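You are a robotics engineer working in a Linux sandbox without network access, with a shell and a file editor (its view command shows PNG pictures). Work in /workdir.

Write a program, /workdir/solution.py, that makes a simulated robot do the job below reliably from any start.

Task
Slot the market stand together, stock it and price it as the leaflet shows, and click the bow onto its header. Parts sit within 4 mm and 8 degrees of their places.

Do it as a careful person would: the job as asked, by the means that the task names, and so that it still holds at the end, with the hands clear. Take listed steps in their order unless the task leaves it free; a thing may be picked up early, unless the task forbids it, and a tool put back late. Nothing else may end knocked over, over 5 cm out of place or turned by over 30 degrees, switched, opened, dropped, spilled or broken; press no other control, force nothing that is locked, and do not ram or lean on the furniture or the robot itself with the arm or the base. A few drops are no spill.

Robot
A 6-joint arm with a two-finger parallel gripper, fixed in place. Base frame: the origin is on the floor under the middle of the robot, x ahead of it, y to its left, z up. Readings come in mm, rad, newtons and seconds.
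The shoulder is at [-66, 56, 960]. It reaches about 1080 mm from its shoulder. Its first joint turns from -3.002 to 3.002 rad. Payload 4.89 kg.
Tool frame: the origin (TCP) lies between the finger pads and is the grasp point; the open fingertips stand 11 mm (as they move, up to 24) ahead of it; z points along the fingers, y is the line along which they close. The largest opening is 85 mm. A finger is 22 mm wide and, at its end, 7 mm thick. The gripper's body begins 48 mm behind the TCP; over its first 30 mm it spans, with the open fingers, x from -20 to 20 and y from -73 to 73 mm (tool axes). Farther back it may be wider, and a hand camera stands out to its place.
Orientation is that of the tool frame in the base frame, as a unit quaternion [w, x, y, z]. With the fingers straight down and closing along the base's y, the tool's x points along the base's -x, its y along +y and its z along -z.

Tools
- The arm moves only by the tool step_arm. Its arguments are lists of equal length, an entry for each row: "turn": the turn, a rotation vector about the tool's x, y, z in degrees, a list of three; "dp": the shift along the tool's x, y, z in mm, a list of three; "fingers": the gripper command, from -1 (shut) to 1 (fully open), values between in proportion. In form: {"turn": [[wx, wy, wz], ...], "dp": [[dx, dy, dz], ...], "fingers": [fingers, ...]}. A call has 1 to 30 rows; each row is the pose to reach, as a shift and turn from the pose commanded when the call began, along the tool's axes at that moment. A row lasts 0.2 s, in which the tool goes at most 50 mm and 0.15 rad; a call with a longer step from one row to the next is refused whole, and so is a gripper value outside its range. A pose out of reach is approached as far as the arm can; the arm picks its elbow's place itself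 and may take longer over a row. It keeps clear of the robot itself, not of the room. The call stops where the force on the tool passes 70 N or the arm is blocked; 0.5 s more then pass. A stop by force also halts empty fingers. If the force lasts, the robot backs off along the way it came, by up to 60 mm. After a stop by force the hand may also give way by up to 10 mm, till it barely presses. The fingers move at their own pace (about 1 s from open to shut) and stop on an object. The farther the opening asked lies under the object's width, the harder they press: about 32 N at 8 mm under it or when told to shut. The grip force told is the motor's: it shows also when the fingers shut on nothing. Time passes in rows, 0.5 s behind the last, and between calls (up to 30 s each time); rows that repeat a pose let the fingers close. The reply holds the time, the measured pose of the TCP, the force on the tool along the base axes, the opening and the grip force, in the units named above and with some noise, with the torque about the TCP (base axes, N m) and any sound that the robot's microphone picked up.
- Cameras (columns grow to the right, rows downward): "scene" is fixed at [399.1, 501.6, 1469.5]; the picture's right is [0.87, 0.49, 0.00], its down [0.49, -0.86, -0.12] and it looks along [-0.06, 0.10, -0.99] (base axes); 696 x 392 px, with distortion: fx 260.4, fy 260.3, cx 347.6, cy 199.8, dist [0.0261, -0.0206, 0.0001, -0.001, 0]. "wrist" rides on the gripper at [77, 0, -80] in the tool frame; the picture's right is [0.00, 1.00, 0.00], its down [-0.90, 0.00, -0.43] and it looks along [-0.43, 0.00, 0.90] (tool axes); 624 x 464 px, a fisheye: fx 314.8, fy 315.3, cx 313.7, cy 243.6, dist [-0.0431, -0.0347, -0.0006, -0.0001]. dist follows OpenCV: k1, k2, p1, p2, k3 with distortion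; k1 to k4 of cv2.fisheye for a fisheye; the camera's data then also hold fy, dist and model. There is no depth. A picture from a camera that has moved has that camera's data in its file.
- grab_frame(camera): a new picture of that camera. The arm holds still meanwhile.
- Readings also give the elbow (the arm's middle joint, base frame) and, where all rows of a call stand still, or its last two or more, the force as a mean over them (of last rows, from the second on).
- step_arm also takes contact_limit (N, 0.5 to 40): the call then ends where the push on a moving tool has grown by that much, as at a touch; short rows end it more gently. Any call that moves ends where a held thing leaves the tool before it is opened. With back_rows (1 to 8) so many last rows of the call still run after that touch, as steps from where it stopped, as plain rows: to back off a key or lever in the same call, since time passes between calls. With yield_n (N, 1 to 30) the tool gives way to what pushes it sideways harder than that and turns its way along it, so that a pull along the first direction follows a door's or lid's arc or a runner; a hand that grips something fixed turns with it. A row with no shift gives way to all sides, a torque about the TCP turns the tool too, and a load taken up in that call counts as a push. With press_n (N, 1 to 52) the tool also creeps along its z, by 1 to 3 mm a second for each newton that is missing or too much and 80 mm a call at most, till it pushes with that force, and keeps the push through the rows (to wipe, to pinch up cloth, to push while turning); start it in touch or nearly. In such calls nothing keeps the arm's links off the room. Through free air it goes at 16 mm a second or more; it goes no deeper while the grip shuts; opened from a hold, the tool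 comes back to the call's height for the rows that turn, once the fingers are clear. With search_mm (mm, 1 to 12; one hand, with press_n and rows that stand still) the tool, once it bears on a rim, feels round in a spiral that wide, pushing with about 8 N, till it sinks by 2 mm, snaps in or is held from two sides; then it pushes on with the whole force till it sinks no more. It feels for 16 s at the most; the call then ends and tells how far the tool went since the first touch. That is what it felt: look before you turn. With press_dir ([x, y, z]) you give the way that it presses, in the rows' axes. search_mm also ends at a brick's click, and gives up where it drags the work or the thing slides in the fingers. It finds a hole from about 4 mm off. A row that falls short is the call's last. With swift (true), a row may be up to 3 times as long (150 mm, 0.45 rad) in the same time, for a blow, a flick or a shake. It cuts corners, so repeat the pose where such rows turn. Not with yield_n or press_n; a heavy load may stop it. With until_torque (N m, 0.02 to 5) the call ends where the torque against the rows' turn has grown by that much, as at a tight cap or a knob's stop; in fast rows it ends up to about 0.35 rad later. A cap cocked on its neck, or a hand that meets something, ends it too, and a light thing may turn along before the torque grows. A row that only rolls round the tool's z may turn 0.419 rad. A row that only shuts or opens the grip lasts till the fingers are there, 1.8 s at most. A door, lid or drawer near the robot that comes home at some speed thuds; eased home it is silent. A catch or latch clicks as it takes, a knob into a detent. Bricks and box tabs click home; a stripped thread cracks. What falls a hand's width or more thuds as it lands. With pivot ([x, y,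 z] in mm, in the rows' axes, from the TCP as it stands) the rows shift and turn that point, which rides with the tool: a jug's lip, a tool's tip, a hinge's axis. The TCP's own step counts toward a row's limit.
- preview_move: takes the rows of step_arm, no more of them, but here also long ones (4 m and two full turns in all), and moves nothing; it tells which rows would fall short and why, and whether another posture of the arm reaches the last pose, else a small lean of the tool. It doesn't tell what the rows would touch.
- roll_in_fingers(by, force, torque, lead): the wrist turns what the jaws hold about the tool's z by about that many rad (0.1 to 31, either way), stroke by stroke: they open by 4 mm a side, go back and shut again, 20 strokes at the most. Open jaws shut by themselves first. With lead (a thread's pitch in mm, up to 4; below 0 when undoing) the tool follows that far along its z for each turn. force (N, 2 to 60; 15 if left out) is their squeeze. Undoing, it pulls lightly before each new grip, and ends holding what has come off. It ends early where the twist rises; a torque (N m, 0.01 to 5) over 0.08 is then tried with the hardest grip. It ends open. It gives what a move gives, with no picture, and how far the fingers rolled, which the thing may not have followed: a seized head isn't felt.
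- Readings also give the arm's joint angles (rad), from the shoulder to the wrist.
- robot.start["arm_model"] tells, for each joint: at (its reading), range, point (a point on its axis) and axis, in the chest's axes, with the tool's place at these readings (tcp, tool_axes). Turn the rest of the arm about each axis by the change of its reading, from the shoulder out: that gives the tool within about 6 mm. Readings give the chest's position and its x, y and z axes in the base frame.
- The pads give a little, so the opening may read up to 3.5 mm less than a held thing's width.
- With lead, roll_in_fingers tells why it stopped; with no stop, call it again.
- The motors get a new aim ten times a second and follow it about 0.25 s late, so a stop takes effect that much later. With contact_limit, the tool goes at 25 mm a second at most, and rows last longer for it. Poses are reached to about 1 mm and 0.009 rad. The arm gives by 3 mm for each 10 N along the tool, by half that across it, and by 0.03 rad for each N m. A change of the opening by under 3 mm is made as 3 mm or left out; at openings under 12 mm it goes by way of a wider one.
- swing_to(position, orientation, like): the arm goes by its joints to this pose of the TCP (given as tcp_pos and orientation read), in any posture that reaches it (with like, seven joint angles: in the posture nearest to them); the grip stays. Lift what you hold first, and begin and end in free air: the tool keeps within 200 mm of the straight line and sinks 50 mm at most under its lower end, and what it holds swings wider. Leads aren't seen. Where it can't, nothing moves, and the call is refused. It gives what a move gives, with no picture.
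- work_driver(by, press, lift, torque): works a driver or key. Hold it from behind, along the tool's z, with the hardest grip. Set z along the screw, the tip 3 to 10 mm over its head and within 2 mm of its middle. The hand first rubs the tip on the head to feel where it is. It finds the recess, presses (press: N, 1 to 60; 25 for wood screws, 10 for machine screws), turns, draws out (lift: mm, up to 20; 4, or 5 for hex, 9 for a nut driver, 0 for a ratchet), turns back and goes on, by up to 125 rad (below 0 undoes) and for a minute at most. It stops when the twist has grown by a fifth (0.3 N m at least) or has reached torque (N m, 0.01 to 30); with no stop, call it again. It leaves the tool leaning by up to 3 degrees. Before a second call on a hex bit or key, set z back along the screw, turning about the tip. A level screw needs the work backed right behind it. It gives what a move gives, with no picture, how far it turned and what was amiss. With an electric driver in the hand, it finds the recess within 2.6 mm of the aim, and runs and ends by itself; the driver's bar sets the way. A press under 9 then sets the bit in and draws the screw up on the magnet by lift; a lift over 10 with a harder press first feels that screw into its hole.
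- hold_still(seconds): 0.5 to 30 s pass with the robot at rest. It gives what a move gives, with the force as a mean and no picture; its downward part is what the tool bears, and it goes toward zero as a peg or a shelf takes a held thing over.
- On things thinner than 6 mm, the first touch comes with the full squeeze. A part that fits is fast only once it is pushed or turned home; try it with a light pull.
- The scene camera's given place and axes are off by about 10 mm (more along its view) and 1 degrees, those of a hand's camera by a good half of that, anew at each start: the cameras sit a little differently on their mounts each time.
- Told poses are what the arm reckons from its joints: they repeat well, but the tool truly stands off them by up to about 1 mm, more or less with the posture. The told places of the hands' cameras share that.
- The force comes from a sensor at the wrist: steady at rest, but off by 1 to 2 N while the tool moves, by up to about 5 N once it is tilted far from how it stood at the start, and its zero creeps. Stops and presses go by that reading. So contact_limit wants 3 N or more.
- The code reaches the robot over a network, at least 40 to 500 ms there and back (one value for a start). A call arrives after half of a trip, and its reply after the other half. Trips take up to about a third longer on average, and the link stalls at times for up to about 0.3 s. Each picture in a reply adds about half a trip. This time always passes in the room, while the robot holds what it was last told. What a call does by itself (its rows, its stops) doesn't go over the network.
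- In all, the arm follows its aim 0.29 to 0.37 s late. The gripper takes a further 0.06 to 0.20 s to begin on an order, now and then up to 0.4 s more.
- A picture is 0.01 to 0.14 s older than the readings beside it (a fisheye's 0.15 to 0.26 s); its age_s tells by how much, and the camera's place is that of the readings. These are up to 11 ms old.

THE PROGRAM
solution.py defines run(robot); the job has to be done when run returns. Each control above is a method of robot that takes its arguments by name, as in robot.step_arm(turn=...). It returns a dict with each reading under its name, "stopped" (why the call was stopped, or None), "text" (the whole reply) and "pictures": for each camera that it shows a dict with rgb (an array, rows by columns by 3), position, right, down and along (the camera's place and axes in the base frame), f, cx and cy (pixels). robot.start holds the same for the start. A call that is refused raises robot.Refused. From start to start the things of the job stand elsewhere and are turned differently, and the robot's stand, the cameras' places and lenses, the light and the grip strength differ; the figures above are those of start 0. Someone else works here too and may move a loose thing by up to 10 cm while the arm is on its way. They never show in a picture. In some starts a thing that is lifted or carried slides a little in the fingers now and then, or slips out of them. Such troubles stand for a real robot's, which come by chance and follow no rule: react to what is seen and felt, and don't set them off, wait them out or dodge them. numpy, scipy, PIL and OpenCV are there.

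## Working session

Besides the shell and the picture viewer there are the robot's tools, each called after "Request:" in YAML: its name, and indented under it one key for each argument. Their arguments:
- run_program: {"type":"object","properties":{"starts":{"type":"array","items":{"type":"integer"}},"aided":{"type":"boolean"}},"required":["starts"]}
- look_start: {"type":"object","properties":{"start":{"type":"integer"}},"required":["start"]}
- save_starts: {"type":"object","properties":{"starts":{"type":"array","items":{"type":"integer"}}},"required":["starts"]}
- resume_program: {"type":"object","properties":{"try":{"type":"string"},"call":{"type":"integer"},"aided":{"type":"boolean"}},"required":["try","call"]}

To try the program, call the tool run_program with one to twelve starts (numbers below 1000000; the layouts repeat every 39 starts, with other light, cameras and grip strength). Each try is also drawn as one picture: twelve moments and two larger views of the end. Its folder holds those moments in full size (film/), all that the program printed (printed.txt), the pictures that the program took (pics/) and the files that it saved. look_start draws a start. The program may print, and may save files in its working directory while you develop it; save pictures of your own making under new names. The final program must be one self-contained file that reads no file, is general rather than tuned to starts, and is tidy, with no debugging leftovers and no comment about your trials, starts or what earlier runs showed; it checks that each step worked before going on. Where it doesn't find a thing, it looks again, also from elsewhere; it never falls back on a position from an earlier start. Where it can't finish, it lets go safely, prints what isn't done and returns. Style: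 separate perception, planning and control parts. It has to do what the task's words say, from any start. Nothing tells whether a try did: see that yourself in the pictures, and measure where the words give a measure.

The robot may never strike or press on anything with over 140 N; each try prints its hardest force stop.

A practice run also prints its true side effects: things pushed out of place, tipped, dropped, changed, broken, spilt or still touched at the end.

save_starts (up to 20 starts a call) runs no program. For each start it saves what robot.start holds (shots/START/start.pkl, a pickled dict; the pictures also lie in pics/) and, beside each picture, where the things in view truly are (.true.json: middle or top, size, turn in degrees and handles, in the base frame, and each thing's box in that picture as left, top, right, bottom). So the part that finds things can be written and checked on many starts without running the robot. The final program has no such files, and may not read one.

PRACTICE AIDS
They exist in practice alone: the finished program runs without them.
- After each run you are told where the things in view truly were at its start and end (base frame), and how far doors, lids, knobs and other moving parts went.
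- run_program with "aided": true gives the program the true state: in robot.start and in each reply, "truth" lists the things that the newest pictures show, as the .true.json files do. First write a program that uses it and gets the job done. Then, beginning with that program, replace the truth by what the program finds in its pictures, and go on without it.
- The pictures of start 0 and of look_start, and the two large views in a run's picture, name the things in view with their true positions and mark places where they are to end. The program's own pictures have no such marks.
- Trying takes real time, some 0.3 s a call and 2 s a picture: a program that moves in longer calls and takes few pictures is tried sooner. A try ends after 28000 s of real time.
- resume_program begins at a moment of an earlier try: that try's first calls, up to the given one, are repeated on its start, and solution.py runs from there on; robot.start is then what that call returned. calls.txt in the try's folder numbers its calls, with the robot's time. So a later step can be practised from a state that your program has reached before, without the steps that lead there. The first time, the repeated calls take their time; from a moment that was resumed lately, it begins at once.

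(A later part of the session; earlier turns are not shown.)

```bash
cd /workdir && cat src/p3*.py
```

```text
# ======================================================================================
# Perception
# ======================================================================================


COLOURS = {"yellow": (0.42, 1.3, 0.17, 0.7), "orange": (0.66, 1.5, -0.17, 0.13),    # ranges of warmth and tint
           "pink": (0.1, 1.0, -1.1, -0.16), "purple": (-0.5, 0.22, -0.8, -0.22),
           "blue": (-1.1, -0.1, -0.18, 0.09), "green": (-0.2, 0.44, 0.18, 0.9), "teal": (-0.7, 0.02, 0.1, 0.4)}


def likeness(rgb, colour):
    """How well white-balanced pixels match a colour, from 0 to 1.

    Shade and light bounced off the wood change a pixel's warmth but hardly its green or magenta tint.
    """
    level = np.abs(rgb).mean(-1)
    warmth, tint = rgb @ (0.883, -0.035, -0.848) / (level + 25), rgb @ (-0.469, 1.0, -0.531) / (level + 6)
    cold, warm, magenta, green = COLOURS[colour]
    inside = np.minimum(np.minimum(warmth - cold, warm - warmth), np.minimum(tint - magenta, green - tint))
    return np.clip(inside / 0.12 + 0.5, 0, 1)


class Thing:
    """Something with a shape, and where it was last seen (pose is None while that is unknown)."""

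    def __init__(self, name, shape, colour=None, pose=None):
        self.name, self.shape, self.colour, self.pose = name, shape, colour, pose

    @property
    def middle(self):
        return apply(self.pose, self.shape.middle)

    @property
    def play(self):
        return np.array(PLAY[self.shape] if lean_of(self.pose) < 15 else LYING_PLAY, float)

    @property
    def pivot(self):
        """An upright frame at the thing's middle."""
        return shift(self.middle) @ turn(Z, yaw_of(self.pose))


def tip_depth(opening):
    """How far the fingertips stand ahead of the TCP."""
    return math.sqrt(57.1 ** 2 - (opening / 2 - 5.2) ** 2) - 32.7


def finger_boxes(opening):
    """The two fingers in the tool frame: pad, rib, and the chains of boxes that stand for their links."""
    tip, half = tip_depth(opening), opening / 2
    one = [box(-11, 11, half, half + 7.5, tip - 38, tip), box(-7, 7, half, half + 14, tip - 40, tip - 6)]
    for wide, start, end in ((19.5, (half + 7.5, tip - 44.5), (12.7, -77)),
                             (14, (half + 7.5, tip - 44.5), (half + 25.5, tip - 51)),
                             (14, (half + 25.5, tip - 51), (56 + 0.25 * min(half, 28), -64 - 0.55 * half))):
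        one += [box(-wide, wide, y - 6.5, y + 6.5, z - 6.5, z + 6.5)
                for y, z in np.linspace(start, end, 2 + int(math.dist(start, end) / 10))]
    return np.array([[b[0], min(side * b[1], side * b[4]), b[2], b[3], max(side * b[1], side * b[4]), b[5], 0]
                     for b in one for side in (1, -1)])


class Camera:
    """What has been learnt about the wrist camera: its mounting error and its colour cast."""

    def __init__(self):
        self.mount, self.white = np.eye(4), np.ones(3, np.float32)


class Picture:
    def __init__(self, data, camera, hand, opening):
        self.camera, self.hand = camera, hand
        self.fingers = np.vstack([finger_boxes(opening), box(-20, 20, -40, 40, -90, -48)]) + box(-2, 2, -2, 2, -2, 2)
        u, _, v = np.linalg.svd(np.column_stack([data["right"], data["down"], data["along"]]))
        self.told = pose_of(u @ v, data["position"])
        self.focal, self.centre = np.array([data["f"], data["fy"]]), np.array([data["cx"], data["cy"]])
        self.lens = np.r_[data["dist"][3::-1], 1]
        self.image = cv2.GaussianBlur(data["rgb"].astype(np.float32), (0, 0), 0.6)

    @property
    def pose(self):
        return self.told @ self.camera.mount

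    def pixels(self, local):
        """Where points given in the camera's frame show in the picture."""
        out = np.maximum(np.hypot(local[..., 0], local[..., 1]), 1e-9)
        off_axis = np.minimum(np.arctan2(out, local[..., 2]), 1.3)
        scale = off_axis * np.polyval(self.lens, off_axis ** 2) / out
        return local[..., :2] * scale[..., None] * self.focal + self.centre

    def project(self, points):
        return self.pixels(apply(inv(self.pose), points))

    def rays(self, pixels):
        flat = (np.asarray(pixels, float) - self.centre) / self.focal
        off_axis = bent = np.linalg.norm(flat, axis=-1, keepdims=True)
        for _ in range(12):
            off_axis = np.minimum(bent / np.polyval(self.lens, off_axis ** 2), 1.3)
        return np.concatenate([unit(flat) * np.sin(off_axis), np.cos(off_axis)], -1) @ self.pose[:3, :3].T

    def framed(self, pixels):
        return (((pixels > 4) & (pixels < np.array(self.image.shape[1::-1]) - 5)).all(-1)
                & (np.linalg.norm(pixels - self.centre, axis=-1) < 0.93 * self.focal[0]))

    def colours(self, pixels):
        pixels = np.asarray(pixels, np.float32)
        return cv2.remap(self.image, pixels[..., 0], pixels[..., 1], cv2.INTER_CUBIC, borderMode=cv2.BORDER_REPLICATE)

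    def shows(self, points, things):
        """Which points are in the picture and hidden by neither the hand nor one of the things."""
        seen, eye = self.framed(self.project(points)), self.pose[:3, 3]
        screens = [(t.pose, t.shape.solids) for t in things if t.pose is not None]
        for pose, solids in screens + [(self.hand, self.fingers)]:
            into = inv(pose)
            seen[seen] = ~blocked(apply(into, eye), apply(into, points[seen]), solids)
        return seen


class Edges:
    """The colour edges that a picture has near a thing's outline, and how they tie to its pose."""

    PEAKS = 4

    def __init__(self, picture, thing, things, reach, pivot):
        to_camera = inv(picture.pose) @ thing.pose
        samples = thing.shape.outline(inv(to_camera)[:3, 3])
        samples = samples[picture.shows(apply(thing.pose, samples[:, :3]), things)]
        local = apply(to_camera, samples[:, :3])
        pixels = picture.pixels(local)
        slope = np.stack([(picture.pixels(local + 0.01 * axis) - pixels) / 0.01 for axis in (X, Y, Z)], -1)
        tangent = np.einsum("nij,nj->ni", slope, samples[:, 3:6] @ to_camera[:3, :3].T)
        tangent = unit(tangent)
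        normal = tangent[:, ::-1] * (1, -1)
        by_camera = np.einsum("ni,nij->nj", normal, slope)
        to_pivot = inv(pivot) @ picture.pose
        by_pivot = by_camera @ to_pivot[:3, :3].T
        self.by_pose = np.hstack([by_pivot, np.radians(np.cross(apply(to_pivot, local), by_pivot))])
        self.by_mount = -np.hstack([by_camera, np.radians(np.cross(local, by_camera))])
        self.samples, self.pixels, self.normal = samples, pixels, normal
        self.offsets = self.weights = np.zeros((len(samples), self.PEAKS))
        if len(samples):
            darker = np.sign((by_camera @ to_camera[:3, :3] * samples[:, 6:]).sum(1))
            self.measure(picture, pixels, tangent, normal, darker, thing.colour, reach)

    def measure(self, picture, pixels, tangent, normal, darker, colour, reach):
        steps = np.arange(-2 * int(reach) - 6, 2 * int(reach) + 7) / 2
        scan = pixels[:, None] + steps[:, None] * normal[:, None]
        profile = sum(picture.colours(scan + side * tangent[:, None]) for side in (-1, 0, 1)) / 3
        light = (np.abs(profile) / 255) ** 2.2
        strength = np.linalg.norm(light[:, 2:] - light[:, :-2], axis=2)
        before, at, after = strength[:, 1:-3], strength[:, 2:-2], strength[:, 3:-1]
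        change = (profile[:, 4:-2] - profile[:, 2:-4]) / (profile[:, 3:-3].mean(2, keepdims=True) + 30)
        contrast = (change ** 2).sum(2)
        weight = contrast / (contrast + 0.045 ** 2) * (at > before) * (at >= after)
        weight *= change.sum(2) * darker[:, None] <= 0
        if colour is not None:
            own = likeness(profile / picture.camera.white, colour)
            weight *= 0.3 + 0.7 * np.maximum(own[:, :-6], own[:, 6:])
        place = steps[3:-3] + 0.25 * (after - before) / np.maximum(2 * at - before - after, 1e-9)
        best = np.argsort(-weight / (1 + (steps[3:-3] / reach) ** 2), 1)[:, :self.PEAKS]
        self.offsets = np.clip(np.take_along_axis(place, best, 1), -2 * reach, 2 * reach)
        self.weights = np.take_along_axis(weight, best, 1)


def agree(slopes, offsets, weights, pull, guesses, widths):
    """Robust least squares from several guesses at once: the best step and each sample's support.

    The unknowns are scaled so that their prior has unit spread; pull is where that prior lies.
    """
    steps, slopes = np.asarray(guesses, np.float32), slopes.astype(np.float32)
    offsets, weights = offsets.astype(np.float32), weights.astype(np.float32)
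    squares = (slopes[:, :, None] * slopes[:, None]).reshape(len(slopes), -1)
    size = slopes.shape[1]
    for width in widths:
        misses = offsets - (steps @ slopes.T)[..., None]
        support = weights * np.exp(-0.5 * (misses / width) ** 2)
        pick = support.argmax(2)[..., None]
        miss, support = (np.take_along_axis(a, pick, 2)[..., 0] for a in (misses, support))
        score = support.sum(1) - 0.5 * ((steps - pull) ** 2).sum(1)
        trust = support / max(width, 0.9) ** 2
        stiffness = (trust @ squares).reshape(-1, size, size) + np.eye(size)
        force = (trust * miss) @ slopes + pull - steps
        steps = steps + np.linalg.solve(stiffness, force[..., None])[..., 0].astype(np.float32)
    return steps[score.argmax()].astype(float), support[score.argmax()]


def fit(group, pictures, things, spread, pivot=None):
    """Moves a rigid group of things onto the edges in the pictures; returns the share of its outline found.

    spread holds the expected error of the pose: three shifts and three turns about the pivot.
    """
    pivot = group[0].pivot if pivot is None else pivot
    spread, pull, support = np.array(spread, float), np.zeros(6), np.zeros(1)
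    random, shape = np.random.default_rng(0), group[0].shape
    nearest = min(np.linalg.norm(group[0].middle - picture.pose[:3, 3]) for picture in pictures)
    stray = max(spread[:3].max(), math.radians(spread[3:].max()) * (shape.high - shape.middle).max())
    reach = np.clip(2.5 * stray * pictures[0].focal[0] / nearest, 4, 24)
    for count, scale, far, widths in ((60, 1.2, reach, (3, 2, 1.5, 1, 1)), (20, 0.6, reach, (2, 1.5, 1, 1)),
                                      (0, 0, 3, (1, 0.7, 0.7, 0.7))):
        edges = [Edges(picture, thing, things, far, pivot) for picture in pictures for thing in group]
        slopes, offsets, weights = (np.vstack([getattr(e, key) for e in edges])
                                    for key in ("by_pose", "offsets", "weights"))
        if len(slopes) < 12:
            return 0.0
        guesses = np.vstack([np.zeros(6), scale * random.standard_normal((count, 6)) * (spread > 0)])
        step, support = agree(slopes * spread, offsets, weights, pull, guesses, widths)
        for thing in group:
            thing.pose = pivot @ twist(step * spread) @ inv(pivot) @ thing.pose
        pivot, pull = pivot @ twist(step * spread), pull - step
    return float(support.mean())


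def calibrate(camera, pictures, marks, things):
    """Finds the camera's mounting error together with the poses of flat things seen in all pictures."""
    spread = np.r_[[6, 6, 9, 0.7, 0.7, 0.7], np.tile([4, 4, 0, 0, 0, 1], len(marks))]
    random = np.random.default_rng(0)
    for count, reach, widths in ((60, 20, (8, 5, 4, 3, 2, 1.5)), (20, 10, (4, 3, 2, 1.5)), (0, 4, (1.5, 1, 0.7)),
                                 (0, 3, (0.7, 0.7, 0.7))):
        slopes, offsets, weights = [], [], []
        for picture, (k, mark) in itertools.product(pictures, enumerate(marks, 1)):
            edges = Edges(picture, mark, things, reach, mark.pose)
            rows = np.zeros((len(edges.offsets), len(spread)))
            rows[:, :6], rows[:, 6 * k:6 * k + 6] = edges.by_mount, edges.by_pose
            slopes.append(rows * spread)
            offsets.append(edges.offsets)
            weights.append(edges.weights)
        guesses = np.vstack([0 * spread, reach / 20 * random.standard_normal((count, len(spread)))])
        step, support = agree(np.vstack(slopes), np.vstack(offsets), np.vstack(weights), 0, guesses, widths)
        step = (step * spread).reshape(-1, 6)
        camera.mount = camera.mount @ twist(step[0])
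        for mark, own in zip(marks, step[1:]):
            mark.pose = mark.pose @ twist(own)
    return float(support.mean())


def balance_white(camera, pictures, shelves, things):
    """Takes the camera's colour cast from the white shelves, where they are not overexposed."""
    spots = np.vstack([apply(shelf.pose, [(x, y, 14.5) for x in (-101, -52, 0, 52, 101) for y in (-21, 21)])
                       for shelf in shelves])
    seen = np.vstack([picture.colours(picture.project(spots)[None])[0][picture.shows(spots, things)]
                      for picture in pictures])
    white = np.median(seen[seen.max(1) <= max(235, np.percentile(seen.max(1), 10))], 0)
    camera.white = white / white.mean()


def plane_grid(frame, cells, cell):
    """The points of a square grid in the frame's level plane."""
    ticks = (np.arange(cells) - cells // 2) * cell
    return apply(frame, np.stack(np.meshgrid(ticks, ticks, [0]), -1)[:, :, 0])


def in_view(picture, grid, things):
    coarse = grid[2::4, 2::4]
    seen = picture.shows(coarse.reshape(-1, 3), things).reshape(coarse.shape[:2])
    return cv2.resize(cv2.erode(seen.astype(np.float32), np.ones((2, 2))), grid.shape[1::-1])


def find_outline(shape, pictures, frame, yaws, count, things=()):
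    """The best places, apart from each other, for a flat shape whose top lies in the frame's plane."""
    cells, cell = 512, 3.0
    grid, field, views = plane_grid(frame, cells, cell), 0, 0.5
    for picture in pictures:
        image = np.log(picture.colours(picture.project(grid)).clip(0) + 20)
        doubled = ((np.gradient(image, axis=1) + 1j * np.gradient(image, axis=0)) ** 2).sum(2)
        seen = in_view(picture, grid, things)
        field, views = field + seen * doubled / (np.abs(doubled) + 0.01), views + seen
    spectrum = np.fft.fft2(ndimage.gaussian_filter(field / views, 0.8))
    top = np.median(shape.edges[:, 2])
    edges = shape.edges[(np.abs(shape.edges[:, 5]) < 0.1) & (np.abs(shape.edges[:, 2] - top) < 7)]
    scores = []
    for yaw in yaws:
        spots, tangents = apply(turn(Z, yaw), edges[:, :3]), apply(turn(Z, yaw), edges[:, 3:6])
        template = np.zeros((cells, cells), complex)
        np.add.at(template, tuple(np.round(spots[:, 1::-1] / cell).astype(int).T), -(tangents @ (1, 1j, 0)) ** 2)
        scores.append(np.fft.ifft2(spectrum * np.fft.fft2(template).conj()).real.astype(np.float32) / len(edges))
    scores, turns, found = np.max(scores, 0), np.argmax(scores, 0), []
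    for _ in range(count):
        best = np.unravel_index(scores.argmax(), scores.shape)
        pose = pose_of(frame[:3, :3], grid[best] - top * Z) @ turn(Z, yaws[turns[best]])
        found.append((scores[best], pose))
        scores[(np.abs(apply(inv(pose), grid)[..., :2]) < 0.85 * (shape.high - shape.low)[:2]).all(2)] = -1
    return found


def coverage(thing, pictures, things):
    """How much of the thing, where it should show, has its colour; None if it shows too little."""
    spots, others = apply(thing.pose, thing.shape.spots[thing.shape.coloured]), [t for t in things if t is not thing]
    seen = np.concatenate([likeness(picture.colours(picture.project(spots)[None])[0] / picture.camera.white,
                                    thing.colour)[picture.shows(spots, others)] for picture in pictures])
    return float(seen.mean()) if len(seen) > len(spots) / 3 else None


def silhouette(picture, pose, hulls):
    cover = np.zeros(picture.image.shape[:2], np.uint8)
    for hull in hulls:
        cv2.fillConvexPoly(cover, cv2.convexHull(picture.project(apply(pose, hull)).round().astype(np.int32)), 1)
    return cover > 0


def evidence(picture, colour, things):
    """A map of where the picture speaks for (above zero) or against a thing of this colour."""
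    votes = likeness(picture.image / picture.camera.white, colour) - 0.3
    screens = [(t.pose, t.shape.hulls, t.colour == colour or t.shape is LEAFLET) for t in things
               if t.pose is not None and t.shape not in (BASE, TRAY)]
    for pose, hulls, alike in screens + [(picture.hand, [surface_points(b, 20) for b in picture.fingers], False)]:
        cover = silhouette(picture, pose, hulls)
        votes[cover] = -0.1 if alike else votes[cover].clip(0)
    votes[~picture.framed(np.indices(votes.shape[::-1]).T)] = 0
    return cv2.GaussianBlur(votes.astype(np.float32), (0, 0), 1)


def rests(shape):
    """The ways in which a shape may stand or lie on a level surface, with its middle over the origin."""
    tips = (0, 90) if shape.walls else (-105, -75, 75, 105) if shape is BOW else (-90, 90)
    poses = [turn(Z, yaw) @ turn(X, tip) @ shift(-shape.middle)
             for tip in tips for yaw in range(0, 360 if tip else 1, 12)]
    return np.array([shift(0, 0, -apply(pose, shape.skin)[:, 2].min()) @ pose for pose in poses])


def colour_guesses(shape, pictures, maps, ground, count):
    """The poses, apart from each other, in which the shape lies best within the evidence for it."""

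    def votes(points):
        pixels = [picture.project(points).round().astype(int) for picture in pictures]
        return sum(image[at[..., 1].clip(0, len(image) - 1), at[..., 0].clip(0, len(image.T) - 1)]
                   for image, at in zip(maps, pixels))

    lift = (shape.high - shape.low).min() / 2
    ground = ground[np.argsort(-votes(ground[:, None] + np.outer((0.5, 1, 1.5), lift * Z)).sum(1))[:400]]
    poses = np.array([shift(spot) for spot in ground]) @ rests(shape)[:, None]
    scores = np.concatenate([votes(apply_all(some, shape.spots[:40])) @ np.where(shape.coloured[:40], 1, -1)
                             for some in poses])
    poses, guesses = np.vstack(poses), []
    for _ in range(count):
        guesses.append(poses[scores.argmax()])
        scores[np.abs(apply_all(poses - guesses[-1], shape.spots[:8])).max((1, 2)) < 22] = -np.inf
    return guesses


def find_coloured(thing, pictures, things, ground, guesses=()):
    """Gives a thing the pose that best explains the pictures; returns the share of its outline found.

    ground holds the points on which it may rest, guesses some poses to try beside those.
    """
    thing.pose, shape, trials = None, thing.shape, []
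    maps = [evidence(picture, thing.colour, things) for picture in pictures]
    for thing.pose in list(guesses) + colour_guesses(shape, pictures, maps, ground, 10 if shape is BOW else 5):
        upright = lean_of(thing.pose) < 1
        if shape is BOW and not upright:
            fit([thing], pictures, things, (4, 4, 5, 10, 10, 6))
        support = fit([thing], pictures, things, thing.play)
        explained = sum(image[silhouette(picture, thing.pose, shape.hulls)].sum()
                        for picture, image in zip(pictures, maps))
        trials.append((support * max(explained, 0) * (1.2 if upright else 1), support, thing.pose))
    _, support, thing.pose = max(trials, key=lambda trial: trial[0])
    return support


class Scene:
    """What is known of the things on the table."""

    def __init__(self):
        self.camera = Camera()
        self.base, self.tray, self.leaflet = Thing("base", BASE), Thing("tray", TRAY), Thing("leaflet", LEAFLET)
        self.places = leaflet_places(self.base)
        self.parts = [Thing(place.name, place.shape, place.colour) for place in self.places]
        self.things = [self.base, self.tray, self.leaflet] + self.parts

    @property
    def stand(self):
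        return [self.base] + [place.part for place in self.places if place.part]

    def loose(self, *shapes):
        """The parts that are not yet in the stand, of these shapes and in their order."""
        return [part for shape in shapes for part in self.parts if part.shape is shape and part not in self.stand]

    def racks(self, shape):
        """The tray's places for this shape that no other part takes up."""
        poses = [self.tray.pose @ rack for rack in RACKS.get(shape, ())]
        return [pose for pose in poses
                if all(part.pose is None or distance(part.pose, pose) > 12 for part in self.parts)]

    def find_base_and_tray(self, pictures, frame):
        """Sets both, with what the tray's racks may hold and a leaflet close behind; returns whether they show."""
        yaws = range(-45, 46, 2)
        [(score, base)] = find_outline(BASE, pictures, frame @ shift(0, 0, 18), yaws, 1)
        trays = [found for found in find_outline(TRAY, pictures, frame @ shift(0, 0, 16), yaws, 3)
                 if distance(found[1], base) > 250]
        note('base/tray', score, [t[0] for t in trays])  #DEV
        if score < 0.28 or not trays or trays[0][0] < 0.2:
            return False
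        self.base.pose, self.tray.pose = base, at_height(trays[0][1], TABLE)
        self.leaflet.pose = base @ shift(-215, 125, 0)
        for part in self.loose(SIDE, STRIP, HEADER):
            part.pose = None
            part.pose = self.racks(part.shape)[0]
        return True

    def find_shelves(self, pictures):
        """Looks for the loose shelves that have no pose, at the heights of their rails, the base and the table."""
        yaws = [yaw + flip for yaw in range(-44, 45, 2) for flip in (0, 180)]
        for height in (30, 14):
            lost = [part for part in self.loose(SHELF) if part.pose is None]
            frame = at_height(self.base.pose, TABLE + height)
            for _, pose in find_outline(SHELF, pictures, frame, yaws, 5) if lost else ():
                if lost and all(t.pose is None or distance(t.pose, pose) > 40 for t in self.parts if t.shape is SHELF):
                    lost[0].pose = pose
                    if fit(lost[:1], pictures, self.things, (5, 5, 0, 0, 0, 2)) > 0.45:
                        lost.pop(0)
                    else:
                        lost[0].pose = None

    def confirm(self, thing, pictures, scale=1.0):
        """Refines the pose of a thing at rest; if the pictures don't show it there, it is left as it was."""
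        before = thing.pose
        support = fit([thing], pictures, self.things, scale * thing.play)
        colour = coverage(thing, pictures, self.things) if thing.colour else None
        note('  confirm', thing.name, '%.2f' % support, colour and round(colour, 2), show(thing.pose, before))  #DEV
        if support > 0.25 and (colour is None or colour > 0.3):
            return True
        thing.pose = before
        return False

    def find_in_racks(self, part, pictures):
        """Tries the free racks for a part, first those where most of its colour shows."""
        part.pose, trials = None, []
        for part.pose in self.racks(part.shape):
            trials.append((part.colour and coverage(part, pictures, self.things) or 0, part.pose))
        for _, part.pose in sorted(trials, key=lambda trial: -trial[0]):
            if self.confirm(part, pictures):
                return True
        part.pose = None
        return False

    def search(self, part, pictures, ground):
        """Looks for a part wherever it may be; returns whether it was found."""
        part.pose = None
        if part.shape is SHELF:
            self.find_shelves(pictures)
        elif (part.shape is BOW or not self.find_in_racks(part, pictures)) and part.colour:
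            support = find_coloured(part, pictures, self.things, ground, self.racks(BOW) if part.shape is BOW else ())
            colour = coverage(part, pictures, self.things) or 0
            note('  search', part.name, '%.2f %.2f' % (support, colour), show(part.pose, self.tray.pose))  #DEV
            if support < 0.3 or colour < 0.35:
                part.pose = None
            elif part.shape.walls and lean_of(part.pose) < 1:
                part.pose = pose_of(self.tray.pose[:3, :3], part.pose[:3, 3])
        return part.pose is not None

    def track_stand(self, pictures, scale=1.0):
        fit(self.stand, pictures, self.things, scale * np.array((1.5, 1.5, 0, 0, 0, 0.4)))

    def misfit(self, part, place, pictures):
        """How far a part is from its place, in mm and degrees; None if the pictures don't show it near there."""
        support = fit([part], pictures, self.things, (2, 2, 2, 3, 3, 3) if part.shape.high[0] < 50 and part.shape is not SIDE
                      else (2, 2, 2, 2, 1, 1))
        colour = coverage(part, pictures, self.things) if part.colour else None
        note('  misfit', part.name, '%.2f' % support, colour and round(colour, 2), show(part.pose, place.pose))  #DEV
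        if support < 0.25 or (colour is not None and colour < 0.3):
            return None
        off = inv(place.pose) @ part.pose
        turned = lean_of(off) if part.shape.walls else min(angle(off, turn(Z, yaw)) for yaw in (0, 180))
        return float(np.linalg.norm(apply(off, part.shape.middle) - part.shape.middle)), turned
```

```bash
cd /workdir && cat src/p4*.py src/p5*.py
```

```text
# ======================================================================================
# Planning
# ======================================================================================

SHOULDER = np.array([60.0, 0.0, 960.0])     # where the arm's first two axes meet
UPPER_ARM, FOREARM, WRIST_OFFSET, WRIST_LINK, HAND, LINK_RADIUS = 425.0, 392.0, 134.0, 100.0, 242.1, 52
CAMERA_IN_TOOL = pose_of(np.column_stack([Y, unit([-0.903, 0, -0.43]), unit([-0.43, 0, 0.903])]), (77, 0, -80))
HAND_BODY = np.array([box(-20, 20, -38, 38, -80, -48), drum(38, -160, -78), box(-57, 0, -20, 20, -120, -80),
                      box(0, 100, -22, 22, -112, -76)])
FINGERS_DOWN = pose_of(np.column_stack([-Y, -X, -Z]), 0)


def dot(a, b):
    return (a * b).sum(-1, keepdims=True)


def posture(poses):
    """For tool poses: the reach to spare (below zero if there is none), and points along the arm's links."""
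    along, wrist = poses[..., :3, 2], poses[..., :3, 3] - HAND * poses[..., :3, 2] - SHOULDER
    bearing = np.arctan2(wrist[..., 1:2], wrist[..., :1]) - np.arcsin(
        np.minimum(WRIST_OFFSET / np.linalg.norm(wrist[..., :2], axis=-1, keepdims=True), 1))
    out = np.cos(bearing) * X + np.sin(bearing) * Y
    left = np.cross(Z, out)
    link = unit(np.cross(along, left))
    knuckle = wrist - WRIST_LINK * link
    end = knuckle - WRIST_OFFSET * left
    span = np.linalg.norm(end, axis=-1, keepdims=True)
    rise = np.arccos(np.clip((UPPER_ARM ** 2 + span ** 2 - FOREARM ** 2) / (2 * UPPER_ARM * span), -1, 1))
    elbow = UPPER_ARM * (unit(end) * np.cos(rise) + np.cross(unit(end), left) * np.sin(rise))
    roll = np.arctan2(dot(np.cross(-link, poses[..., :3, 0]), along), dot(-link, poses[..., :3, 0]))
    spare = np.minimum(UPPER_ARM + FOREARM - span, 2 * (165 - np.degrees(np.abs(roll))))
    spare = np.minimum(spare, np.minimum(span - 300, 400 * (0.9 - np.abs(dot(along, left)))))
    joints = [wrist + 80 * along, wrist - 20 * along, wrist, knuckle, end - 10 * left, elbow]
    points = [a + share * (b - a) for a, b in zip(joints, joints[1:]) for share in (0, 0.17, 0.33, 0.5, 0.67, 0.83)]
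    return spare[..., 0], np.stack(points, -2) + SHOULDER


@functools.lru_cache(None)
def hand_points(opening, width):
    """Points on the hand at this opening, with the fingertips as far out as they come on this width."""
    fingers = finger_boxes(opening)
    fingers[:2, 5] = tip_depth(width)
    return np.vstack([surface_points(solid, 6 if k < 4 else 14) for k, solid in enumerate([*fingers, *HAND_BODY])])


class Terrain:
    """How high things stand over the table, on a grid of millimetres round the stand's base.

    Nothing is known of the table beyond the kit, so the ground is taken to rise there.
    """

    def __init__(self, base, tray, things):
        self.into = shift(900, 500, 0) @ inv(at_height(base.pose, 0))
        heights = np.full((1100, 1800), TABLE, np.float32)
        _, self.front, _ = apply(self.into @ base.pose, base.shape.low)
        right, back, _ = apply(self.into @ tray.pose, tray.shape.skin).max(0).astype(int)
        heights[:, right + 105:] = heights[back + 60:] = TABLE + 140
        heights[:, right + 175:] = heights[back + 160:] = TABLE + 330
        hulls = [apply(self.into @ t.pose, hull) for t in things if t.pose is not None for hull in t.shape.hulls]
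        kit = np.full_like(heights, TABLE)
        for hull in sorted(hulls, key=lambda points: points[:, 2].max()):
            cv2.fillConvexPoly(kit, cv2.convexHull((16 * hull[:, :2]).astype(np.int32)), hull[:, 2].max(), shift=4)
        self.grown = {0: np.maximum(heights, kit)}

    def height(self, points, margin=0):
        if margin not in self.grown:
            self.grown[margin] = cv2.dilate(self.grown[0], np.ones((2 * margin + 1,) * 2))
        cells = (points @ self.into[:2, :3].T + self.into[:2, 3] + 0.5).astype(int)
        return self.grown[margin][cells[..., 1].clip(0, 1099), cells[..., 0].clip(0, 1799)]

    def ground(self, centre, reach):
        """Points round a centre on which things may rest."""
        points = plane_grid(shift(centre), int(reach / 2), 4.0).reshape(-1, 3)
        points[:, 2] = self.height(points)
        return points[(points[:, 2] < TABLE + 135) & (self.inward(points) > -70)]

    def inward(self, points):
        """How far points are behind the front of the base, which is near the table's edge."""
        return points @ self.into[1, :3] + self.into[1, 3] - self.front

    def lift(self, poses, points, margin):
        """How far each pose must rise for its points to pass over everything, margin mm to all sides."""
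        points = apply_all(poses, points)
        return (self.height(points, margin) + margin - points[..., 2]).max(-1)

    def arm_lift(self, poses):
        links = posture(poses)[1]
        return (self.height(links, LINK_RADIUS) + LINK_RADIUS - links[..., 2]).max(-1)

    def fall(self, points):
        """How far a thing would fall from these points; near the table's front edge it may reach the floor."""
        return points[..., 2] - self.height(points) + 300 * np.clip((40 - self.inward(points)) / 80, 0, 1)


def raised(poses, height):
    poses = np.array(poses)
    poses[..., 2, 3] += height
    return poses


def facing(spot):
    """An upright frame at this spot whose y points away from the robot."""
    return shift(spot) @ turn(Z, math.degrees(math.atan2(spot[1], spot[0])) - 90)


def viewpoint(spot, span, heading, slant, terrain=None):
    """A free tool pose from which the wrist camera sees the spot, clear of the fingers, or None.

    The camera keeps as near as it can to this distance and this slant from the robot's side; heading rolls it.
    """
    changes = sorted(itertools.product(range(0, 50, 5), (1, 0.85, 1.2, 0.7, 1.5)),
                     key=lambda change: change[0] + 60 * abs(change[1] - 1))
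    for more, scale in changes:
        pose = (facing(spot) @ turn(X, slant + more) @ turn(Z, heading + 180) @ shift(0, 0, scale * span)
                @ turn(X, 170) @ inv(CAMERA_IN_TOOL))
        if posture(pose)[0] > 15 and (terrain is None or (
                terrain.arm_lift(pose) < -10 and terrain.lift(pose, hand_points(85, 0), 15) < 0)):
            return pose
    return None


def attitude(pose):
    """The tool's swing from pointing down, and its roll from having the camera towards the robot."""
    local = inv(facing(pose[:3, 3])) @ pose
    swing = unit(np.cross(-Z, local[:3, 2])) * (180 - lean_of(local))
    return np.r_[swing[:2], yaw_of(inv(turn(swing, 1) @ FINGERS_DOWN) @ local)]


def attitude_poses(spots, attitudes):
    bearings = np.degrees(np.arctan2(spots[:, 1], spots[:, 0])) - 90
    none = np.zeros((len(spots), 3))
    return (twist(np.c_[spots, np.outer(bearings, Z)]) @ twist(np.c_[none, attitudes * (1, 1, 0)])
            @ FINGERS_DOWN @ twist(np.c_[none, attitudes * Z]))


def route(start, goal, terrain, opening, load=None):
    """Tool poses from start to goal, or None. A load (points in the tool frame) is kept low over the table."""
    points = hand_points(int(opening), int(opening))
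    points, margin, step = (points, 12, 26) if load is None else (np.vstack([points, load]), 5, 12)
    ends, turns = np.array([start[:3, 3], goal[:3, 3]]), np.array([attitude(start), attitude(goal)])
    outward, floor = unit(ends.mean(0) * (1, 1, 0)), ends[:, 2].min()
    timings = [(0, 1), (0, 0), (1, 1)] if np.abs(turns[1] - turns[0]).max() > 25 else []
    best, least = None, math.inf
    for share, out in itertools.product((0.5, 0, 1), (0, -50, 50, -110, -220)):
        for before, after in [(share, share)] + timings:
            via = ends[0] + share * (ends[1] - ends[0]) + out * outward
            marks = np.c_[[ends[0], via, via, ends[1]], turns[0] + np.outer((0, before, after, 1), turns[1] - turns[0])]
            steps = [np.linspace(a, b, 2 + int(np.linalg.norm((b - a) * (1, 1, 0, 3.3, 3.3, 3.3)) / step))[1:]
                     for a, b in zip(marks, marks[1:]) if np.abs(a - b).max() > 1e-6]
            path = np.vstack([marks[:1]] + steps + [marks[-1:]])
            if step * len(path) > least:
                continue
            poses = raised(attitude_poses(path[:, :3], path[:, 3:]), floor - path[:, 2])
            lift = np.maximum(terrain.lift(poses, points, margin) + 3, 0)
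            lift += np.maximum(1.3 * terrain.arm_lift(raised(poses, lift)), 0)
            lift[[0, -1]] = np.maximum(lift[[0, -1]], ends[:, 2] - floor)
            apart = np.abs(np.subtract.outer(*[np.arange(len(lift))] * 2))
            lift = (lift - (apart - 1).clip(0) * 18).max(1)
            lift = np.minimum(np.maximum.accumulate(lift), np.maximum.accumulate(lift[::-1])[::-1])
            poses = np.concatenate([[start], raised(poses, lift), [goal]])
            cost = step + np.abs(np.diff(poses[:, 2, 3]))
            if load is not None:
                middles = apply_all(poses[1:], load.mean(0, keepdims=True))[:, 0]
                cost *= 1 + terrain.fall(middles).clip(0) / 30
            if cost.sum() < least and posture(poses[1:-1])[0].min() > min(3, posture(poses[[0, -1]])[0].min() - 2):
                best, least = poses[1:], cost.sum()
    return best


Pinch = collections.namedtuple("Pinch", "axis width bites")     # bites: pad spots on the part, each with a cost
Handling = collections.namedtuple("Handling", "pinches leans entry push")
Plan = collections.namedtuple("Plan", "cost grip lean opening width goal")


def round_pinches(heights):
    return [Pinch(apply(turn(Z, yaw), X), 40, [((0, 0, z), cost) for z, cost in heights]) for yaw in range(0, 180, 10)]


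def plate_pinch(width, heights, places):
    return [Pinch(Y, width, [((x, 0, z), cost + off) for z, cost in heights for x, off in places])]


# For each shape: how the fingers can take it; how far it can lean to suit the hand (degrees);
# how deep it goes into its place; how hard it is pushed home (N).
HANDLING = {
    SIDE: Handling([Pinch(X, 6, [((0, -2.7, 73), 0), ((0, -2.7, 79), 1), ((0, -12, 68), 0.5)])],
                   0, 11, 18),
    STRIP: Handling(plate_pinch(6, [(20, 0), (23, 0.5), (25, 1.5)], [(x, (x / 25) ** 2) for x in range(-27, 28, 9)]),
                    12, 19, 15),
    HEADER: Handling(plate_pinch(6, [(45, 0), (52, 1)], [(x, (x / 45) ** 2) for x in range(-60, 61, 20)]),
                     15, 37, 15),
    SHELF: Handling(plate_pinch(56, [(10, 0), (13, 1.5)], [(x, (x / 35) ** 2) for x in range(-60, 61, 20)]),
                    9, 12, 15),
    CARD: Handling(plate_pinch(2, [(42, 0)], [(0, 0), (-8, 0.5), (8, 0.5)]), 0, 10, 6),
    FIZZER: Handling(round_pinches([(22, 0), (26, 1)]), 0, 10, 6),
    CANDLE: Handling(round_pinches([(33, 0), (25, 0.5), (39, 0.7)]), 0, 10, 6),
    LOTION: Handling(round_pinches([(36, 0), (28, 0.5), (41, 0.7)]), 0, 10, 6),
    TRAY: Handling([Pinch(Y, 12, [((HOLDER_X[1], HOLDER_Y, 20), 0)])], 0, 0, 0),
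    BOW: Handling([Pinch(X, 78, [((0, 0, 32), 0)])], 0, 12, 20)}


@functools.lru_cache(None)
def grips(shape):
    """All tool poses in a shape's frame that pinch it with the hand's body clear of it; their widths and costs."""
    found = []
    for axis, width, bites in HANDLING[shape].pinches:
        down = -Z if abs(axis[2]) < 0.5 else Y
        for (bite, cost), sign, (depth, shallow) in itertools.product(bites, (1, -1), ((9, 0), (4, 3))):
            for tilt in range(-180, 180, 15 if shape.walls else 5):
                grip = (shift(bite) @ turn(axis, tilt) @ shift(down * (depth - tip_depth(width)))
                        @ pose_of(np.column_stack([np.cross(sign * axis, down), sign * axis, down]), 0))
                skin = apply(inv(grip), shape.skin[::3])[:, None]
                if not ((skin > HAND_BODY[:, :3] - 5) & (skin < HAND_BODY[:, 3:6] + 5)).all(2).any():
                    found.append((grip, width, cost + shallow))
    return [np.array(column) for column in zip(*found)]


def crowding(terrain, poses, opening, width):
    """A cost for how close the hand comes to other things."""
    points = hand_points(int(round(opening)), width)
    touch = terrain.lift(poses, points, 1)
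    return ((touch > 0) * (12 + touch) + 1.5 * (terrain.lift(poses, points[points[:, 2] < 5], 3) > 0)
            + 0.7 * (terrain.lift(poses, points[points[:, 2] < 5], 6) > 0))


def leaning(lean):
    """How a board stands once the fingers have leant it over in its rack."""
    return shift(0, 0, 12) @ turn(X, lean) @ shift(0, 0, -12)


def release_opening(width):
    return min(max(width + 7, 14), 85)


def plan_move(part, pose, goals, terrain):
    """The best way to take a part from a pose and put it at one of the goals (pose, cost), or None."""
    handling, (poses, widths, costs) = HANDLING[part.shape], grips(part.shape)
    leans = np.arange(-handling.leans, handling.leans + 1, 3) if lean_of(pose) < 20 else np.zeros(1)
    picks = np.array([pose @ leaning(lean) for lean in leans])[:, None] @ poses
    puts = np.array([goal for goal, _ in goals])[:, None] @ poses

    def awkward(tools):
        tilt = np.degrees(np.arccos(np.clip(-tools[..., 2, 2], -1, 1)))
        away = dot(tools[..., :3, 0], unit(tools[..., :3, 3] * (1, 1, 0)))[..., 0]
        return (tilt / 45) ** 2 + 6 * tools[..., 2, 1] ** 2 + 0.3 * (1 + away) ** 2 + 1000 * (tilt > 100)

    guess = ((awkward(picks) + costs + np.abs(leans)[:, None] / 4)[:, None]
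             + awkward(puts) + np.array([cost for _, cost in goals])[:, None])
    best, order = None, np.argsort(guess, axis=None)[:6000]
    for some in np.array_split(order, 1 + len(order) // 150):
        lean, goal, grip = np.unravel_index(some, guess.shape)
        pick, put, cost = picks[lean, grip], puts[goal, grip], guess[lean, goal, grip]
        if cost[0] > (best.cost if best else 60):
            break
        spare = np.min([posture(tools)[0] for tools in (pick, raised(pick, 45), put, raised(put, handling.entry + 10))], 0)
        cost = cost + np.clip((20 - spare) / 8, 0, None)
        for k in np.flatnonzero((spare > 4) & (terrain.arm_lift(pick) < 0) & (terrain.arm_lift(put) < 0)):
            width = widths[grip[k]]
            if cost[k] > (best.cost if best else 60):
                continue
            cost[k] += crowding(terrain, put[k], release_opening(width), width)
            sway = abs(math.sin(math.radians(leans[lean[k]]))) * max(part.shape.high[2] - 12, 10)
            for slack, tight in ((7, 0), (4.5, 0.5), (3, 1.2), (1.5, 3)):
                opening = min(max(width + 2 * (slack + sway), 12), 85)
                total = cost[k] + tight + crowding(terrain, pick[k], opening, width)
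                if total < (best.cost if best else 60):
                    best = Plan(total, poses[grip[k]], leans[lean[k]], opening, width, goals[goal[k]][0])
    return best


def goals_in(place):
    """The ways in which a part may sit in its place, each with a cost; labels should face the front."""
    yaws = range(0, 360, 30) if place.shape.walls else (0, 180) if place.shape is BOW else (0,)
    return [(place.pose @ turn(Z, yaw), 4 * (yaw > 0 and place.shape in (CANDLE, LOTION))) for yaw in yaws]


# ======================================================================================
# Control
# ======================================================================================


class Setback(Exception):
    """A step went wrong in a way that another try may mend."""


class Slip(Setback):
    """A setback after which a part must be looked for."""


class Arm:
    """Moves the tool through poses and keeps the latest readings."""

    def __init__(self, robot):
        self.robot = robot
        self.read(robot.start)
        self.aim, self.arrivals, self.opening = self.pose, 1, self.width

    def read(self, reply):
        w, x, y, z = reply["orientation"]
        self.pose = pose_of(Rotation.from_quat([x, y, z, w]).as_matrix(), reply["tcp_pos"])
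        self.width, self.text = reply["grip_width"], reply["text"]
        self.force = np.array(reply.get("mean force", reply["wrist_force"]), float)

    def rows(self, poses, **options):
        """One call of step_arm; returns why it was stopped, if it was."""
        reply = self.robot.step_arm(turn=[rotation_between(self.aim, pose).tolist() for pose in poses],
                                    dp=[(inv(self.aim) @ pose)[:3, 3].tolist() for pose in poses],
                                    fingers=[float(np.clip(self.opening / 42.5 - 1, -1, 1))] * len(poses), **options)
        self.read(reply)
        if reply["stopped"] or "press_n" in options or distance(self.pose, poses[-1]) > 12:
            self.aim, self.arrivals = self.pose, 0
        else:
            self.aim = poses[-1]
        return reply["stopped"]

    def follow(self, poses, stride=45, **options):
        """Goes through the poses in straight lines; returns why it was stopped, if it was."""
        rows, last = [], self.aim
        for pose in poses:
            count = max(1, math.ceil(distance(last, pose) / stride), math.ceil(angle(last, pose) / 8))
            rows += [blend(last, pose, (k + 1) / count) for k in range(count)]
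            last = pose
        for start in range(0, len(rows), 30):
            stopped = self.rows(rows[start:start + 30], **options)
            if stopped:
                return stopped
            if "out of reach" in self.text:
                return "out of reach"
        return None

    def settle(self):
        """Comes to rest in free air, where the readings tell which pose is really commanded."""
        self.rows([self.aim])
        self.arrivals += 1
        self.aim = blend(self.aim, self.pose, max(1 / self.arrivals, 0.15))

    def set_fingers(self, opening):
        self.opening = opening
        self.rows([self.aim])
```

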